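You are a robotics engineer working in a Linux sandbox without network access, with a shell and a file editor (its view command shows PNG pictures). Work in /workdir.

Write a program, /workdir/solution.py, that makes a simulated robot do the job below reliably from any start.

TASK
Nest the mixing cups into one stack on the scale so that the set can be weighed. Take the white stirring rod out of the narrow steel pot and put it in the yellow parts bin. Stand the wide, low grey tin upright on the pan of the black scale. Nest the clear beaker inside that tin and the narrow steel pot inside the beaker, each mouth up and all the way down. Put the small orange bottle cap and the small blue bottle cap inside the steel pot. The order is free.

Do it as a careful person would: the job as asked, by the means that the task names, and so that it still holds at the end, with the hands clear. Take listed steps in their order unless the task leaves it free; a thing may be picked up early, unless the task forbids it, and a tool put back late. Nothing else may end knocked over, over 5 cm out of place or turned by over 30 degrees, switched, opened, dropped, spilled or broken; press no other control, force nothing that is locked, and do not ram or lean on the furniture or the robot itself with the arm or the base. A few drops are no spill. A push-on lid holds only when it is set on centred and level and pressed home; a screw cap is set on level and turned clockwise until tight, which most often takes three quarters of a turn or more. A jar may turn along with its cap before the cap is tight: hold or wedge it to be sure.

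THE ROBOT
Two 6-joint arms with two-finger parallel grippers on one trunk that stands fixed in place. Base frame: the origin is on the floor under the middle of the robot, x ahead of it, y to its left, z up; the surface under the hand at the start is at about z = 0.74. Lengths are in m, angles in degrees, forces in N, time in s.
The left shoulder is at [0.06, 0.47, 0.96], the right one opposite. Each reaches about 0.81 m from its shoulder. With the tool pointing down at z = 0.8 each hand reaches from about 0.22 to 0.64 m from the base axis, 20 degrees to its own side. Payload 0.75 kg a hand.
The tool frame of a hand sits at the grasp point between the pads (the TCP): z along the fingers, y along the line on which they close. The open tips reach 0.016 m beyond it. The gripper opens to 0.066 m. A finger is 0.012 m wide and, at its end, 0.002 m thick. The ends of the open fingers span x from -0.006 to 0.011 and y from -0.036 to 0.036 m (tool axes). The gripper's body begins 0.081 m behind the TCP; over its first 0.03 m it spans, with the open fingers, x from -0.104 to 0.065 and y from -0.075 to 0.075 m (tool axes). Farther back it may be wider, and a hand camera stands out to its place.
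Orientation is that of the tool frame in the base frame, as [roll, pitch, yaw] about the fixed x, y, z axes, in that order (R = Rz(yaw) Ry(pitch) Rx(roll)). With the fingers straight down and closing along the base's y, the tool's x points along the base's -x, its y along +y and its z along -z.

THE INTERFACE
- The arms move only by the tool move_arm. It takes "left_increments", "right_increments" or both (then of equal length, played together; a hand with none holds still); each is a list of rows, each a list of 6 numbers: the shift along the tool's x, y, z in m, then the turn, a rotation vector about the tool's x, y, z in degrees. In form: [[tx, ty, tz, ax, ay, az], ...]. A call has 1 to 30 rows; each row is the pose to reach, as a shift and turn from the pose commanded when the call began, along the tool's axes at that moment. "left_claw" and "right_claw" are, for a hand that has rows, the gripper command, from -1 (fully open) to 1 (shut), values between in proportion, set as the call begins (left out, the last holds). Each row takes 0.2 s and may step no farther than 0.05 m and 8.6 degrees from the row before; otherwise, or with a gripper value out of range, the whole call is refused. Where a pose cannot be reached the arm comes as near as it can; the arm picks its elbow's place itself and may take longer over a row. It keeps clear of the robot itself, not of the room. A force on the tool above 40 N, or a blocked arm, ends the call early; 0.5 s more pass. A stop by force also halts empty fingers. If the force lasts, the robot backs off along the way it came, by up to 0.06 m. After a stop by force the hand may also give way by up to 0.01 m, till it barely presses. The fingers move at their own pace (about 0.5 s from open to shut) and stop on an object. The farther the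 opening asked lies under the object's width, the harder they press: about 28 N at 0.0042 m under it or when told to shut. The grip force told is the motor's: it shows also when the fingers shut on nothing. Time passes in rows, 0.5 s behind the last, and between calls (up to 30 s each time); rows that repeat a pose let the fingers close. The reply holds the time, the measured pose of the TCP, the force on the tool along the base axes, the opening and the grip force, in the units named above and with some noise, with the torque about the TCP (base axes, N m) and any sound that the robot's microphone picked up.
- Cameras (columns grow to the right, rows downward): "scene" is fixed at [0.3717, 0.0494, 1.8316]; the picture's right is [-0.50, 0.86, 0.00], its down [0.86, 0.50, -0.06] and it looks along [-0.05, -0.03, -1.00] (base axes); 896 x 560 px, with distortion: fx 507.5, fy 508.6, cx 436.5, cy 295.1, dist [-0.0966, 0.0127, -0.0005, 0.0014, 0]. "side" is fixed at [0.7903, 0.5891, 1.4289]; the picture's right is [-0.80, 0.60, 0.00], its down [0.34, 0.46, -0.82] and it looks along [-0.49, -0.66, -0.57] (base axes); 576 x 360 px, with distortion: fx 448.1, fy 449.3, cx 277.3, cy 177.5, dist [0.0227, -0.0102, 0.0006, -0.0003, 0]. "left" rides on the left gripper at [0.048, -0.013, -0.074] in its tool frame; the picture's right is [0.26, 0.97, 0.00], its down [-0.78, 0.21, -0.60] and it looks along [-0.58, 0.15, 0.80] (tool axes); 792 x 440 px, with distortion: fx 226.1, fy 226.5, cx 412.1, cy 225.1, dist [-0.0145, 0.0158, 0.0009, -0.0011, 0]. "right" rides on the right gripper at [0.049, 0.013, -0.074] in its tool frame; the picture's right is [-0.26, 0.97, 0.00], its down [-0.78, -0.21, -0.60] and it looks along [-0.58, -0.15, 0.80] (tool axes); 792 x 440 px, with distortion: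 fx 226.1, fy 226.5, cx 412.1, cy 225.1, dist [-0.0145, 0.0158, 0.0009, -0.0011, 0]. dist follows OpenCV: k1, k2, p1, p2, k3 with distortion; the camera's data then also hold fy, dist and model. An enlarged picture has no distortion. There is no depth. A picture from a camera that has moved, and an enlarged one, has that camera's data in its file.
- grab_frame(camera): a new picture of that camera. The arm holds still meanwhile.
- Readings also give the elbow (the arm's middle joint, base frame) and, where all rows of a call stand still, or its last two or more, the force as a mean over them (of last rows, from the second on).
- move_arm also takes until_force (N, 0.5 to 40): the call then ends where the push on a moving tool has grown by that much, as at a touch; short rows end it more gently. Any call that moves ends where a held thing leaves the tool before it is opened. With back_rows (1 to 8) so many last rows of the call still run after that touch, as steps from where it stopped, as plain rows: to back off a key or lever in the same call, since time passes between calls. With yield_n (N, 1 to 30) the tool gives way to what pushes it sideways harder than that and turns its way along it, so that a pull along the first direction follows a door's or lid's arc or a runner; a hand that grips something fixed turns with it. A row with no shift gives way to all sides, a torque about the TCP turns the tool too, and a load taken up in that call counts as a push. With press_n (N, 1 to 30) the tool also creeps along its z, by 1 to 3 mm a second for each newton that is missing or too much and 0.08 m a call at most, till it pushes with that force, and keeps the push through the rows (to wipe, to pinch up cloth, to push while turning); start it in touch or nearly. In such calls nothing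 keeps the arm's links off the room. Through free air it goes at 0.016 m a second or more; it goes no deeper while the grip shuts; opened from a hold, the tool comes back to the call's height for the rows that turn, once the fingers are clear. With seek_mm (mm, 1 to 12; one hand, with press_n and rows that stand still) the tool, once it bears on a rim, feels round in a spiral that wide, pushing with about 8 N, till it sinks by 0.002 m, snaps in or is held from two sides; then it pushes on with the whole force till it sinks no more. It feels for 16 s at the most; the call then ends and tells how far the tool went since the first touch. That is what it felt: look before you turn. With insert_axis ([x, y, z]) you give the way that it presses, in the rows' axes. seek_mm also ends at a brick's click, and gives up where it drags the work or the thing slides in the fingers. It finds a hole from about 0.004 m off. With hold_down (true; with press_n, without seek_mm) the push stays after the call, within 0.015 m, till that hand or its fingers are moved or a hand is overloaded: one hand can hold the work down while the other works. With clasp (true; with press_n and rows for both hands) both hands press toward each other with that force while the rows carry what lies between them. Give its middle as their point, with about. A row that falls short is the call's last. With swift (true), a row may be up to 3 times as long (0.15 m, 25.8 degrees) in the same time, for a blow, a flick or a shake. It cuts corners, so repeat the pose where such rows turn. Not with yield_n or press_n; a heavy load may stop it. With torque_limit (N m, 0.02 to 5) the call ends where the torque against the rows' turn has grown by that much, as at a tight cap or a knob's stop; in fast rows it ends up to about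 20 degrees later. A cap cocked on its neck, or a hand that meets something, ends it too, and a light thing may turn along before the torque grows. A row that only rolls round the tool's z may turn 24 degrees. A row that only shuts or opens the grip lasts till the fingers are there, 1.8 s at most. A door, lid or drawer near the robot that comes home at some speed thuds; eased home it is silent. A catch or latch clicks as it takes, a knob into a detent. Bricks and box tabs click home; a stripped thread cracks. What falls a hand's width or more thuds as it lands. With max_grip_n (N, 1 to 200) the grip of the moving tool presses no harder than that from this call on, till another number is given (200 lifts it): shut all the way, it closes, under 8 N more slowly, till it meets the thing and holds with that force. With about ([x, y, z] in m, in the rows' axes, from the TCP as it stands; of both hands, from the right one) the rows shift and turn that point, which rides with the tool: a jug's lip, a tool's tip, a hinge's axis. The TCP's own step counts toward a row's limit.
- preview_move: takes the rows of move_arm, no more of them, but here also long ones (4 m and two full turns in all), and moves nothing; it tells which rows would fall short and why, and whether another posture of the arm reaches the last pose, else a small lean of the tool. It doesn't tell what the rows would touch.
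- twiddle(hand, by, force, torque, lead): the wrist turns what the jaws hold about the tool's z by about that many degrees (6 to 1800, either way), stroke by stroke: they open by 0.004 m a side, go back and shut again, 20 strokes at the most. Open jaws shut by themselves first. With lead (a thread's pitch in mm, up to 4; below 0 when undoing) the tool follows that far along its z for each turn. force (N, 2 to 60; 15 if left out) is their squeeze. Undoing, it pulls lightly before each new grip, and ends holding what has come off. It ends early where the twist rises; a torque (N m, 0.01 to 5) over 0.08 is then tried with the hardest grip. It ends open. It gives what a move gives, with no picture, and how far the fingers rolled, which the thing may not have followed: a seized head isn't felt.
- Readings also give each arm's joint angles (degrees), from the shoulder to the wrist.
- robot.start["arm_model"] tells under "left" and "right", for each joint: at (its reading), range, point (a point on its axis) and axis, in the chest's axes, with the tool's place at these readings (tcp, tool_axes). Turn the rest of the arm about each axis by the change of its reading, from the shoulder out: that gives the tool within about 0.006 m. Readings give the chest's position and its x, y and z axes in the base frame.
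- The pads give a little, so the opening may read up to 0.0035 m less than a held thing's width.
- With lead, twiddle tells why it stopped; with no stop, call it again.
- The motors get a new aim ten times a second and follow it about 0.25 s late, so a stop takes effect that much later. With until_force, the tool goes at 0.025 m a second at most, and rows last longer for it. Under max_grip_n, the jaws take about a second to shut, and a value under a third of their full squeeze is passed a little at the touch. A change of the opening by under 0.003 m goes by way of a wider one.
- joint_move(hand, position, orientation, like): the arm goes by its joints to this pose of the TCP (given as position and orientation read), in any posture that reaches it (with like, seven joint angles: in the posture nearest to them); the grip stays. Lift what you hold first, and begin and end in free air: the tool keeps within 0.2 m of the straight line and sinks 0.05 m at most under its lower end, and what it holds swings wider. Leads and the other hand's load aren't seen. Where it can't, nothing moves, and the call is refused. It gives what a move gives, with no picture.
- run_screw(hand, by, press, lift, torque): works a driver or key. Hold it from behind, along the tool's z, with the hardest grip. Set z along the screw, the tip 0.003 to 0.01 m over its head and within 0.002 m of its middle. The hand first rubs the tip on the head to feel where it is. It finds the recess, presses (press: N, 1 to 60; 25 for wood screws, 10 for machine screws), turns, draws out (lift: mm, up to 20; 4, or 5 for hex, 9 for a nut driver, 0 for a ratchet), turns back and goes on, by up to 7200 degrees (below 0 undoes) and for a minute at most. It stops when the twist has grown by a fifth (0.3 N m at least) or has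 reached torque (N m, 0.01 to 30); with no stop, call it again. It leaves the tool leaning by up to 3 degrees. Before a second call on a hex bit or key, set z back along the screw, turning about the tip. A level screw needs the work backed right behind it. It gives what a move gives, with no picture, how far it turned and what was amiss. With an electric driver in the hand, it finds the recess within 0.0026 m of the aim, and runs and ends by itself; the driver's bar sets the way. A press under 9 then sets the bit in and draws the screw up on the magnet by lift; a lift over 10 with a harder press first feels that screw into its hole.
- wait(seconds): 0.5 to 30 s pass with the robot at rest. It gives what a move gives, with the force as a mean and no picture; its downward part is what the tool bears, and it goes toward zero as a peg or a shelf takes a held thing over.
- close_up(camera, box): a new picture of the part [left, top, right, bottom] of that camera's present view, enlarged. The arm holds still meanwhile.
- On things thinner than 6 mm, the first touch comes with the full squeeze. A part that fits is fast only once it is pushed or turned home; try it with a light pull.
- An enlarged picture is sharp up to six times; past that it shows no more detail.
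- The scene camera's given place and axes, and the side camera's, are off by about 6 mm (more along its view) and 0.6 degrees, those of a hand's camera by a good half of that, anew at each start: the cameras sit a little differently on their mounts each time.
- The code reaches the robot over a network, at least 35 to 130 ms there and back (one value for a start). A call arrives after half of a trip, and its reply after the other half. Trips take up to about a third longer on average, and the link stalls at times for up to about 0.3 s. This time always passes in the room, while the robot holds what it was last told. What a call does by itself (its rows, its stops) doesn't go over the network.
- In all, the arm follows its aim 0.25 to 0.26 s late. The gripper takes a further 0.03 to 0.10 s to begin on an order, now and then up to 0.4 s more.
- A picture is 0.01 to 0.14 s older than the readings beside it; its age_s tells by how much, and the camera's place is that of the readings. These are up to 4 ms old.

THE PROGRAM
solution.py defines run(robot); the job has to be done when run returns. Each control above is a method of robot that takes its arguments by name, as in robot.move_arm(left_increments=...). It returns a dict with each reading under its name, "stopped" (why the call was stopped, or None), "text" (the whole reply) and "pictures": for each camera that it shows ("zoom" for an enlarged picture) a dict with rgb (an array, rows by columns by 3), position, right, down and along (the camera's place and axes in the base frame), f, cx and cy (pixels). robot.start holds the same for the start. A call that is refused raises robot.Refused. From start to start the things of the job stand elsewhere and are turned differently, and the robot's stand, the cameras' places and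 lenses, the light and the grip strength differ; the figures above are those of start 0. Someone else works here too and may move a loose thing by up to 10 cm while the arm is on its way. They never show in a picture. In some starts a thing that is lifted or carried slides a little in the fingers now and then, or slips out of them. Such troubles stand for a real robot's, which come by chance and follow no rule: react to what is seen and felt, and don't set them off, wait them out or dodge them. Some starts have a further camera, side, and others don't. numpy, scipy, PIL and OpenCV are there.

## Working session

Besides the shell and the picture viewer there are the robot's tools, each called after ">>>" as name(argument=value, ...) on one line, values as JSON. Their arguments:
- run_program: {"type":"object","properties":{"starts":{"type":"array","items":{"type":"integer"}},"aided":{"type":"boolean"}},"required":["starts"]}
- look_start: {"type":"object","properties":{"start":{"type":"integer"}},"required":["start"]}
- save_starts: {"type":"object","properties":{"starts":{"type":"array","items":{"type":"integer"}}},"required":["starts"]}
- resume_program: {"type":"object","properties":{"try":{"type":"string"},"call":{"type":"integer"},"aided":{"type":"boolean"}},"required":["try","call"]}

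Start 0 reads:
t: 0.0
left_position: [0.2844, 0.0589, 1.0497]
left_orientation: [179.3, -0.3, 180.0]
left_ft_force: [-0.1, 0.0, -0.7]
left_wrist_torque: [-0.03, 0.03, -0.03]
left_width: 0.0661
left_gripper_force: 0.1
left_joint angles: [61.4, 23.4, 0.0, 59.4, 0.0, 98.0, 61.3]
left_elbow: [0.1429, 0.3181, 1.2121]
right_position: [0.2969, -0.1935, 1.133]
right_orientation: [-179.6, -0.1, -179.9]
right_ft_force: [-0.5, -0.8, -0.2]
right_wrist_torque: [0.08, 0.01, 0.03]
right_width: 0.0661
right_gripper_force: 0.0
right_joint angles: [49.5, 3.0, 0.0, 72.3, -0.2, 105.1, 49.3]
right_elbow: [0.1091, -0.413, 1.2558]
chest position: [0.0002, -0.0001, 0.9601]
chest axes: [[1.0, -0.0002, 0.0], [0.0002, 1.0, 0.0], [0.0, 0.0, 1.0]]
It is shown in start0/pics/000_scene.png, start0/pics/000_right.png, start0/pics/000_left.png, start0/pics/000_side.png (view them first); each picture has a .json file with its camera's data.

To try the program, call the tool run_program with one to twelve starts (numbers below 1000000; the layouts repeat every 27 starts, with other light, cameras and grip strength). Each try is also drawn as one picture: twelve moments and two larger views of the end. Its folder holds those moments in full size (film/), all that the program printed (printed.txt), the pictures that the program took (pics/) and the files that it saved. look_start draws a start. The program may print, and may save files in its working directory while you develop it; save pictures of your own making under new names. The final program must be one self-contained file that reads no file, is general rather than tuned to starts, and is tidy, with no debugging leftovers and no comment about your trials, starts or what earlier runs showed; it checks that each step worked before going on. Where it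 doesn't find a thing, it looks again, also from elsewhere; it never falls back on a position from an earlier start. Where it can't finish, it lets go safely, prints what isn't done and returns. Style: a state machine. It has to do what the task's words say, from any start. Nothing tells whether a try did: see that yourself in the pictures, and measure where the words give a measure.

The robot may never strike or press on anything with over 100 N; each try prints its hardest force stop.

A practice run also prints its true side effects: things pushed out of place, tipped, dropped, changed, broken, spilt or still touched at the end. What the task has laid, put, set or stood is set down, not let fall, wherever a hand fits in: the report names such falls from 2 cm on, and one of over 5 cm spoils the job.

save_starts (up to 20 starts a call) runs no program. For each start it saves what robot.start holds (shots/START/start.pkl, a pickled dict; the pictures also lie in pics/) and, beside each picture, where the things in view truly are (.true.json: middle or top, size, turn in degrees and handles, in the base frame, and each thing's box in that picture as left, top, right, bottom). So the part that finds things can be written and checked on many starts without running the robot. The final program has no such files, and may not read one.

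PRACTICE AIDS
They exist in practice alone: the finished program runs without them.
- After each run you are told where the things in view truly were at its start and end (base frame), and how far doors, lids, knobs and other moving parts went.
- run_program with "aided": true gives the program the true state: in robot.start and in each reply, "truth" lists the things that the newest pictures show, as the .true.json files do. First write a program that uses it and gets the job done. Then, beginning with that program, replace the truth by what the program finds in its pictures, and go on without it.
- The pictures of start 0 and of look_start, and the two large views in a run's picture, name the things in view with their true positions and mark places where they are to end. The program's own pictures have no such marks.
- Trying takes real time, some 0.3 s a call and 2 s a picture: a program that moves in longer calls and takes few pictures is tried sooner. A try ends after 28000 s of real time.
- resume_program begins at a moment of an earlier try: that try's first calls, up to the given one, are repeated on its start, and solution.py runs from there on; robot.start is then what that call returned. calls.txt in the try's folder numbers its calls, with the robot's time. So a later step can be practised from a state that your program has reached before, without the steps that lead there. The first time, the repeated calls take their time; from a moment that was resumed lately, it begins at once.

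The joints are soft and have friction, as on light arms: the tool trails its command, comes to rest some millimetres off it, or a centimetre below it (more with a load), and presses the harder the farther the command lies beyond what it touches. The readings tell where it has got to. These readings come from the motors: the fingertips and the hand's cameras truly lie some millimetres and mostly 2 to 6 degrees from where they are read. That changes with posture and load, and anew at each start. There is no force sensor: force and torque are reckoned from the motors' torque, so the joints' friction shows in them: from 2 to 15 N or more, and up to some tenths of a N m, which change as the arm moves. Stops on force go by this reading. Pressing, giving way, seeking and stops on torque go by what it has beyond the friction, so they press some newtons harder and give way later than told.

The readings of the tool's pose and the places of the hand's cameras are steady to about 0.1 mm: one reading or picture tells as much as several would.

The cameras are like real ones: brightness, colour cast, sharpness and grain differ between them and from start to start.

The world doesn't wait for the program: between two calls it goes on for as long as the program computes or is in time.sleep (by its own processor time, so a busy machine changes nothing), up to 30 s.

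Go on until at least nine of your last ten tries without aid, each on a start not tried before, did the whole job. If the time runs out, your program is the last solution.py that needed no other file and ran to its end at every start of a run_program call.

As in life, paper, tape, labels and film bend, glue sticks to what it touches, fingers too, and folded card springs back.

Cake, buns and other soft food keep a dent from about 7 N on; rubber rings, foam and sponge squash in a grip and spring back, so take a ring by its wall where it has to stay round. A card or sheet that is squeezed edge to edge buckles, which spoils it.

```bash
cd /workdir; ls -laR . | head -50; cat start0/pics/*.json; nproc; free -g; python3 -c "import numpy, scipy, cv2, PIL; print(numpy.__version__, scipy.__version__, cv2.__version__, PIL.__version__)"; python3 --version; pip list 2>/dev/null
```

```text
.:
total 16
drwxr-xr-x  4 agent agent 4096 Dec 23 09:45 .
drwxr-xr-x 22 root  root  4096 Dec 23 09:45 ..
drwxr-xr-x  2 agent agent 4096 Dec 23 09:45 pics
drwxr-xr-x  3 agent agent 4096 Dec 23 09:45 start0

./pics:
total 8
drwxr-xr-x 2 agent agent 4096 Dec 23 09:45 .
drwxr-xr-x 4 agent agent 4096 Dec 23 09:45 ..

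./start0:
total 12
drwxr-xr-x 3 agent agent 4096 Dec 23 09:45 .
drwxr-xr-x 4 agent agent 4096 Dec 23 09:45 ..
drwxr-xr-x 2 agent agent 4096 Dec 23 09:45 pics

./start0/pics:
total 1940
drwxr-xr-x 2 agent agent   4096 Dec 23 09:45 .
drwxr-xr-x 3 agent agent   4096 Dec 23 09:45 ..
-rw-r--r-- 1 agent agent    276 Jan  1  1970 000_left.json
-rw-r--r-- 1 agent agent 442395 Jan  1  1970 000_left.png
-rw-r--r-- 1 agent agent    279 Jan  1  1970 000_right.json
-rw-r--r-- 1 agent agent 494377 Jan  1  1970 000_right.png
-rw-r--r-- 1 agent agent    275 Jan  1  1970 000_scene.json
-rw-r--r-- 1 agent agent 709477 Jan  1  1970 000_scene.png
-rw-r--r-- 1 agent agent    277 Jan  1  1970 000_side.json
-rw-r--r-- 1 agent agent 303759 Jan  1  1970 000_side.png
{"position": [0.2373, 0.0459, 1.1246], "right": [-0.2545, 0.967, 0.0139], "down": [0.7802, 0.1968, 0.5938], "along": [0.5715, 0.1619, -0.8044], "f": 226.1, "cx": 412.1, "cy": 225.1, "fy": 226.5, "dist": [-0.0145, 0.0158, 0.0009, -0.0011, 0], "model": "radial", "age_s": 0.047}{"position": [0.2483, -0.1791, 1.2073], "right": [0.2555, 0.9668, -0.0074], "down": [0.7773, -0.2009, 0.5962], "along": [0.5749, -0.158, -0.8029], "f": 226.1, "cx": 412.1, "cy": 225.1, "fy": 226.5, "dist": [-0.0145, 0.0158, 0.0009, -0.0011, 0], "model": "radial", "age_s": 0.027}{"position": [0.3717, 0.0494, 1.8316], "right": [-0.5032, 0.8642, 0.0], "down": [0.8628, 0.5024, -0.0556], "along": [-0.0481, -0.028, -0.9985], "f": 507.5, "cx": 436.5, "cy": 295.1, "fy": 508.6, "dist": [-0.0966, 0.0127, -0.0005, 0.0014, 0], "model": "radial", "age_s": 0.03}{"position": [0.7903, 0.5891, 1.4289], "right": [-0.8036, 0.5952, 0.0], "down": [0.3413, 0.4608, -0.8192], "along": [-0.4876, -0.6583, -0.5735], "f": 448.1, "cx": 277.3, "cy": 177.5, "fy": 449.3, "dist": [0.0227, -0.0102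, 0.0006, -0.0003, 0], "model": "radial", "age_s": 0.027}2
               total        used        free      shared  buff/cache   available
Mem:               3           0           3           0           0           3
Swap:              0           0           0
2.3.5 1.16.1 4.12.0 12.3.0
Python 3.13.15
```

View /workdir/start0/pics/000_scene.png

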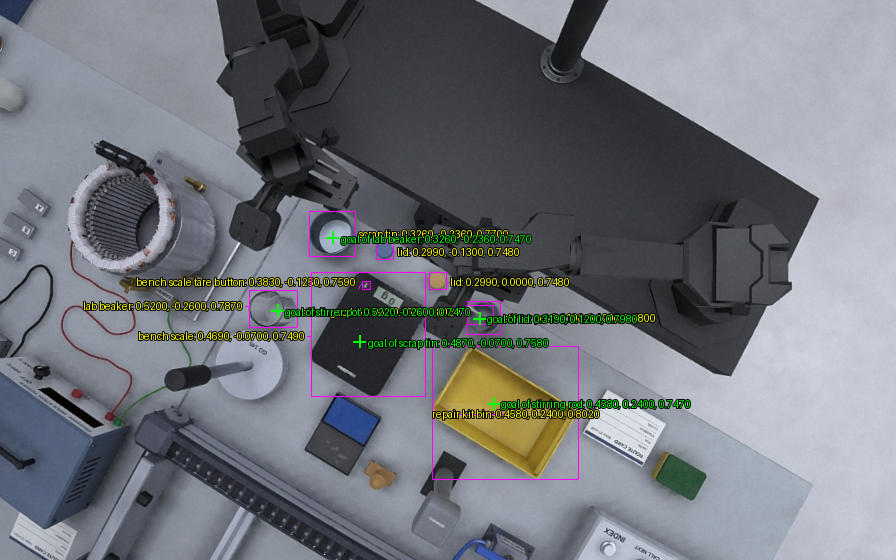

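View /workdir/start0/pics/000_right.png

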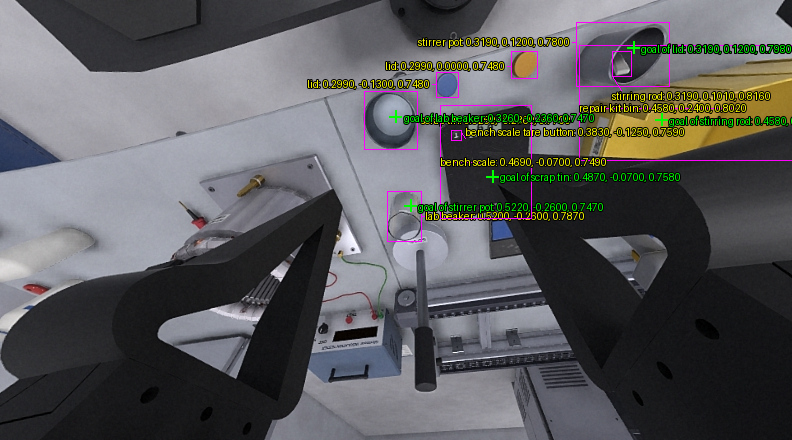

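View /workdir/start0/pics/000_left.png

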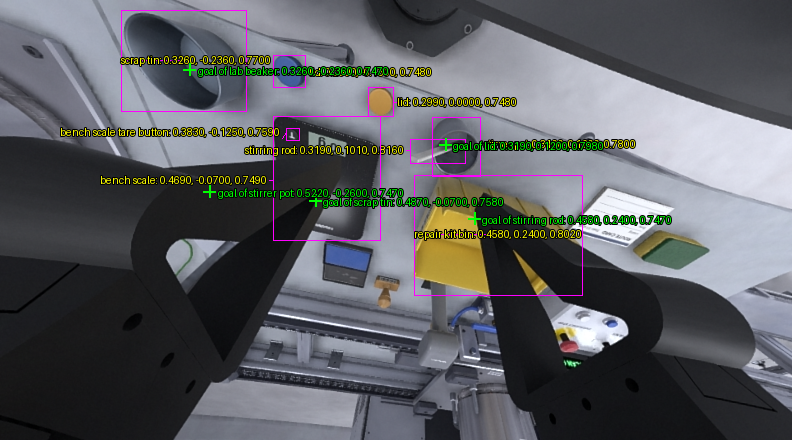

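View /workdir/start0/pics/000_side.png

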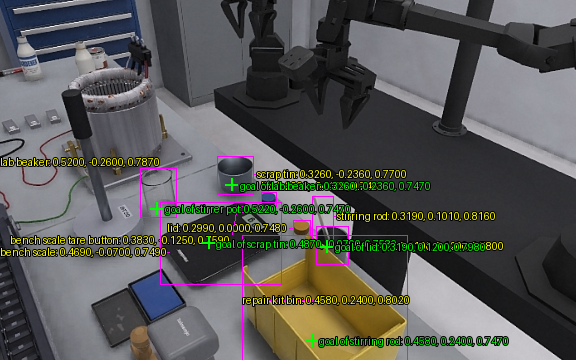

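>>> save_starts(starts=[0,1,2,3,4,5,6,7,8,9,10,11,12,13,14,15,16,17,18,19])

```text
shots/0: start.pkl, pics/000_scene.true.json, pics/000_right.true.json, pics/000_left.true.json, pics/000_side.true.json
shots/1: start.pkl, pics/000_scene.true.json, pics/000_right.true.json, pics/000_left.true.json, pics/000_side.true.json
shots/2: start.pkl, pics/000_scene.true.json, pics/000_right.true.json, pics/000_left.true.json, pics/000_side.true.json
shots/3: start.pkl, pics/000_scene.true.json, pics/000_right.true.json, pics/000_left.true.json, pics/000_side.true.json
shots/4: start.pkl, pics/000_scene.true.json, pics/000_right.true.json, pics/000_left.true.json, pics/000_side.true.json
shots/5: start.pkl, pics/000_scene.true.json, pics/000_right.true.json, pics/000_left.true.json, pics/000_side.true.json
shots/6: start.pkl, pics/000_scene.true.json, pics/000_right.true.json, pics/000_left.true.json, pics/000_side.true.json
shots/7: start.pkl, pics/000_scene.true.json, pics/000_right.true.json, pics/000_left.true.json, pics/000_side.true.json
shots/8: start.pkl, pics/000_scene.true.json, pics/000_right.true.json, pics/000_left.true.json, pics/000_side.true.json
shots/9: start.pkl, pics/000_scene.true.json, pics/000_right.true.json, pics/000_left.true.json, pics/000_side.true.json
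shots/10: start.pkl, pics/000_scene.true.json, pics/000_right.true.json, pics/000_left.true.json, pics/000_side.true.json
shots/11: start.pkl, pics/000_scene.true.json, pics/000_right.true.json, pics/000_left.true.json, pics/000_side.true.json
shots/12: start.pkl, pics/000_scene.true.json, pics/000_right.true.json, pics/000_left.true.json, pics/000_side.true.json
shots/13: start.pkl, pics/000_scene.true.json, pics/000_right.true.json, pics/000_left.true.json, pics/000_side.true.json
shots/14: start.pkl, pics/000_scene.true.json, pics/000_right.true.json, pics/000_left.true.json, pics/000_side.true.json
shots/15: start.pkl, pics/000_scene.true.json, pics/000_right.true.json, pics/000_left.true.json, pics/000_side.true.json
shots/16: start.pkl, pics/000_scene.true.json, pics/000_right.true.json, pics/000_left.true.json, pics/000_side.true.json
shots/17: start.pkl, pics/000_scene.true.json, pics/000_right.true.json, pics/000_left.true.json, pics/000_side.true.json
shots/18: start.pkl, pics/000_scene.true.json, pics/000_right.true.json, pics/000_left.true.json, pics/000_side.true.json
shots/19: start.pkl, pics/000_scene.true.json, pics/000_right.true.json, pics/000_left.true.json, pics/000_side.true.json
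```

>>> save_starts(starts=[20,21,22,23,24,25,26,27,28,29,30,31,32,33,34,35,36,37,38,39])

```text
shots/20: start.pkl, pics/000_scene.true.json, pics/000_right.true.json, pics/000_left.true.json, pics/000_side.true.json
shots/21: start.pkl, pics/000_scene.true.json, pics/000_right.true.json, pics/000_left.true.json, pics/000_side.true.json
shots/22: start.pkl, pics/000_scene.true.json, pics/000_right.true.json, pics/000_left.true.json, pics/000_side.true.json
shots/23: start.pkl, pics/000_scene.true.json, pics/000_right.true.json, pics/000_left.true.json, pics/000_side.true.json
shots/24: start.pkl, pics/000_scene.true.json, pics/000_right.true.json, pics/000_left.true.json, pics/000_side.true.json
shots/25: start.pkl, pics/000_scene.true.json, pics/000_right.true.json, pics/000_left.true.json, pics/000_side.true.json
shots/26: start.pkl, pics/000_scene.true.json, pics/000_right.true.json, pics/000_left.true.json, pics/000_side.true.json
shots/27: start.pkl, pics/000_scene.true.json, pics/000_right.true.json, pics/000_left.true.json, pics/000_side.true.json
shots/28: start.pkl, pics/000_scene.true.json, pics/000_right.true.json, pics/000_left.true.json, pics/000_side.true.json
shots/29: start.pkl, pics/000_scene.true.json, pics/000_right.true.json, pics/000_left.true.json, pics/000_side.true.json
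shots/30: start.pkl, pics/000_scene.true.json, pics/000_right.true.json, pics/000_left.true.json, pics/000_side.true.json
shots/31: start.pkl, pics/000_scene.true.json, pics/000_right.true.json, pics/000_left.true.json, pics/000_side.true.json
shots/32: start.pkl, pics/000_scene.true.json, pics/000_right.true.json, pics/000_left.true.json, pics/000_side.true.json
shots/33: start.pkl, pics/000_scene.true.json, pics/000_right.true.json, pics/000_left.true.json, pics/000_side.true.json
shots/34: start.pkl, pics/000_scene.true.json, pics/000_right.true.json, pics/000_left.true.json, pics/000_side.true.json
shots/35: start.pkl, pics/000_scene.true.json, pics/000_right.true.json, pics/000_left.true.json, pics/000_side.true.json
shots/36: start.pkl, pics/000_scene.true.json, pics/000_right.true.json, pics/000_left.true.json, pics/000_side.true.json
shots/37: start.pkl, pics/000_scene.true.json, pics/000_right.true.json, pics/000_left.true.json, pics/000_side.true.json
shots/38: start.pkl, pics/000_scene.true.json, pics/000_right.true.json, pics/000_left.true.json, pics/000_side.true.json
shots/39: start.pkl, pics/000_scene.true.json, pics/000_right.true.json, pics/000_left.true.json, pics/000_side.true.json
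```

```bash
cd /workdir; ls shots/0 shots/0/pics; cat shots/0/pics/000_scene.true.json; echo; python3 -c "
import pickle
d=pickle.load(open('shots/0/start.pkl','rb'))
for k,v in d.items():
    if k=='pictures':
        for c,p in v.items():
            print(c,{kk:(vv.shape if kk=='rgb' else vv) for kk,vv in p.items()})
    else: print(k,repr(v))
"
```

```text
shots/0:
pics
start.pkl

shots/0/pics:
000_left.json
000_left.png
000_left.true.json
000_right.json
000_right.png
000_right.true.json
000_scene.json
000_scene.png
000_scene.true.json
000_side.json
000_side.png
000_side.true.json
{"time_s": 0.0, "things": [{"name": "stirring rod", "centre": [0.319, 0.101, 0.816], "size": [0.012, 0.005, 0.16], "yaw": -90.0, "tilt": 30, "foot_top_z": [0.744, 0.888], "box": [467, 305, 493, 324]}, {"name": "repair kit bin", "centre": [0.458, 0.24, 0.802], "size": [0.15, 0.235, 0.125], "yaw": -1.0, "tilt": 0, "foot_top_z": [0.74, 0.865], "handles": [[0.455, 0.125, 0.805]], "box": [432, 346, 578, 479]}, {"name": "scrap tin", "centre": [0.326, -0.236, 0.77], "size": [0.09, 0.088, 0.06], "yaw": -1.0, "tilt": 0, "foot_top_z": [0.74, 0.8], "box": [309, 211, 355, 256]}, {"name": "bench scale pan", "top": [0.487, -0.07, 0.758], "size": [0.146, 0.14], "yaw": -90.0}, {"name": "lab beaker", "centre": [0.52, -0.26, 0.787], "size": [0.075, 0.071, 0.095], "yaw": -4.0, "tilt": 0, "foot_top_z": [0.74, 0.835], "box": [249, 290, 297, 327]}, {"name": "stirrer pot", "centre": [0.319, 0.12, 0.78], "size": [0.064, 0.062, 0.08], "yaw": -90.0, "tilt": 0, "foot_top_z": [0.74, 0.82], "box": [467, 301, 500, 334]}, {"name": "lid", "centre": [0.299, 0.0, 0.748], "size": [0.036, 0.036, 0.016], "yaw": -90.0, "tilt": 0, "foot_top_z": [0.74, 0.756], "box": [429, 272, 446, 289]}, {"name": "lid", "centre": [0.299, -0.13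, 0.748], "size": [0.036, 0.036, 0.016], "yaw": -90.0, "tilt": 0, "foot_top_z": [0.74, 0.756], "box": [376, 242, 393, 259]}, {"name": "bench scale tare button", "centre": [0.383, -0.125, 0.759], "handles": [[0.383, -0.125, 0.761]], "moves": "slides", "axis": [0.0, 0.0, -1.0], "now": -0.0, "shut_open": [0.0, 0.002], "box": [362, 281, 370, 289]}, {"name": "bench scale", "centre": [0.469, -0.07, 0.749], "size": [0.17, 0.22, 0.018], "yaw": -90.0, "tilt": 0, "foot_top_z": [0.74, 0.758], "box": [311, 272, 425, 396]}]}
stopped None
text 't: 0.0\nleft_position: [0.2844, 0.0589, 1.0497]\nleft_orientation: [179.3, -0.3, 180.0]\nleft_ft_force: [-0.1, 0.0, -0.7]\nleft_wrist_torque: [-0.03, 0.03, -0.03]\nleft_width: 0.0661\nleft_gripper_force: 0.1\nleft_joint angles: [61.4, 23.4, 0.0, 59.4, 0.0, 98.0, 61.3]\nleft_elbow: [0.1429, 0.3181, 1.2121]\nright_position: [0.2969, -0.1935, 1.133]\nright_orientation: [-179.6, -0.1, -179.9]\nright_ft_force: [-0.5, -0.8, -0.2]\nright_wrist_torque: [0.08, 0.01, 0.03]\nright_width: 0.0661\nright_gripper_force: 0.0\nright_joint angles: [49.5, 3.0, 0.0, 72.3, -0.2, 105.1, 49.3]\nright_elbow: [0.1091, -0.413, 1.2558]\nchest position: [0.0002, -0.0001, 0.9601]\nchest axes: [[1.0, -0.0002, 0.0], [0.0002, 1.0, 0.0], [0.0, 0.0, 1.0]]'
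t 0.0
left_position [0.2844, 0.0589, 1.0497]
left_orientation [179.3, -0.3, 180.0]
left_ft_force [-0.1, 0.0, -0.7]
left_wrist_torque [-0.03, 0.03, -0.03]
left_width 0.0661
left_gripper_force 0.1
left_joint angles [61.4, 23.4, 0.0, 59.4, 0.0, 98.0, 61.3]
left_elbow [0.1429, 0.3181, 1.2121]
right_position [0.2969, -0.1935, 1.133]
right_orientation [-179.6, -0.1, -179.9]
right_ft_force [-0.5, -0.8, -0.2]
right_wrist_torque [0.08, 0.01, 0.03]
right_width 0.0661
right_gripper_force 0.0
right_joint angles [49.5, 3.0, 0.0, 72.3, -0.2, 105.1, 49.3]
right_elbow [0.1091, -0.413, 1.2558]
chest position [0.0002, -0.0001, 0.9601]
chest axes [[1.0, -0.0002, 0.0], [0.0002, 1.0, 0.0], [0.0, 0.0, 1.0]]
scene {'position': array([0.3717, 0.0494, 1.8316]), 'right': array([-0.5032,  0.8642,  0.    ]), 'down': array([ 0.8628,  0.5024, -0.0556]), 'along': array([-0.0481, -0.028 , -0.9985]), 'f': 507.5, 'cx': 436.5, 'cy': 295.1, 'fy': 508.6, 'dist': array([-0.0966,  0.0127, -0.0005,  0.0014,  0.    ]), 'model': 'radial', 'age_s': 0.03, 'rgb': (560, 896, 3)}
right {'position': array([ 0.2483, -0.1791,  1.2073]), 'right': array([ 0.2555,  0.9668, -0.0074]), 'down': array([ 0.7773, -0.2009,  0.5962]), 'along': array([ 0.5749, -0.158 , -0.8029]), 'f': 226.1, 'cx': 412.1, 'cy': 225.1, 'fy': 226.5, 'dist': array([-0.0145,  0.0158,  0.0009, -0.0011,  0.    ]), 'model': 'radial', 'age_s': 0.027, 'rgb': (440, 792, 3)}
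left {'position': array([0.2373, 0.0459, 1.1246]), 'right': array([-0.2545,  0.967 ,  0.0139]), 'down': array([0.7802, 0.1968, 0.5938]), 'along': array([ 0.5715,  0.1619, -0.8044]), 'f': 226.1, 'cx': 412.1, 'cy': 225.1, 'fy': 226.5, 'dist': array([-0.0145,  0.0158,  0.0009, -0.0011,  0.    ]), 'model': 'radial', 'age_s': 0.047, 'rgb': (440, 792, 3)}
side {'position': array([0.7903, 0.5891, 1.4289]), 'right': array([-0.8036,  0.5952,  0.    ]), 'down': array([ 0.3413,  0.4608, -0.8192]), 'along': array([-0.4876, -0.6583, -0.5735]), 'f': 448.1, 'cx': 277.3, 'cy': 177.5, 'fy': 449.3, 'dist': array([ 0.0227, -0.0102,  0.0006, -0.0003,  0.    ]), 'model': 'radial', 'age_s': 0.027, 'rgb': (360, 576, 3)}
arm_model {'left': {'at': [61.39, 23.35, 0.0, 59.42, 0.01, 98.02, 61.34], 'range': [[-175.0, 175.0], [-104.0, 70.0], [0.0, 0.0], [2.0, 178.0], [-175.0, 175.0], [-105.0, 126.0], [-175.0, 175.0]], 'point': [[0.06, 0.47, -0.048], [0.06, 0.47, 0.0], [0.06, 0.47, 0.0], [0.1431, 0.3176, 0.2518], [0.2381, 0.1434, 0.277], [0.2856, 0.0563, 0.2896], [0.2849, 0.0576, 0.1848]], 'axis': [[0.0, 0.0, -1.0], [0.8779, 0.4788, 0.0], [0.0, 0.0, 0.0], [0.8779, 0.4788, 0.0], [-0.475, 0.8709, -0.1258], [0.8779, 0.4788, -0.0002], [0.0069, -0.0121, 0.9999]], 'slides': [False, False, False, False, False, False, False], 'tcp': [0.2843, 0.0588, 0.0898], 'tool_axes': [[-1.0, 0.0, 0.0061], [0.0001, 0.9999, 0.0121], [-0.0061, 0.0121, -0.9999]]}, 'right': {'at': [49.51, 3.02, 0.0, 72.25, -0.17, 105.15, 49.32], 'range': [[-175.0, 175.0], [-104.0, 70.0], [0.0, 0.0], [2.0, 178.0], [-175.0, 175.0], [-105.0, 126.0], [-175.0, 175.0]], 'point': [[0.06, -0.47, -0.0481], [0.06, -0.47, 0.0], [0.06, -0.47, 0.0], [0.1089, -0.4128, 0.2964], [0.2345, -0.2657, 0.3473], [0.2973, -0.1921, 0.3727], [0.297, -0.1929, 0.268]], 'axis':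 [[0.0, 0.0, 1.0], [-0.7605, 0.6494, 0.0], [0.0, 0.0, 0.0], [-0.7605, 0.6494, 0.0], [0.628, 0.7355, 0.2543], [-0.76, 0.6499, -0.0028], [-0.0026, -0.0074, -1.0]], 'slides': [False, False, False, False, False, False, False], 'tcp': [0.2968, -0.1936, 0.173], 'tool_axes': [[-1.0, -0.0017, 0.0018], [-0.0017, 1.0, -0.0074], [-0.0018, -0.0074, -1.0]]}}
```

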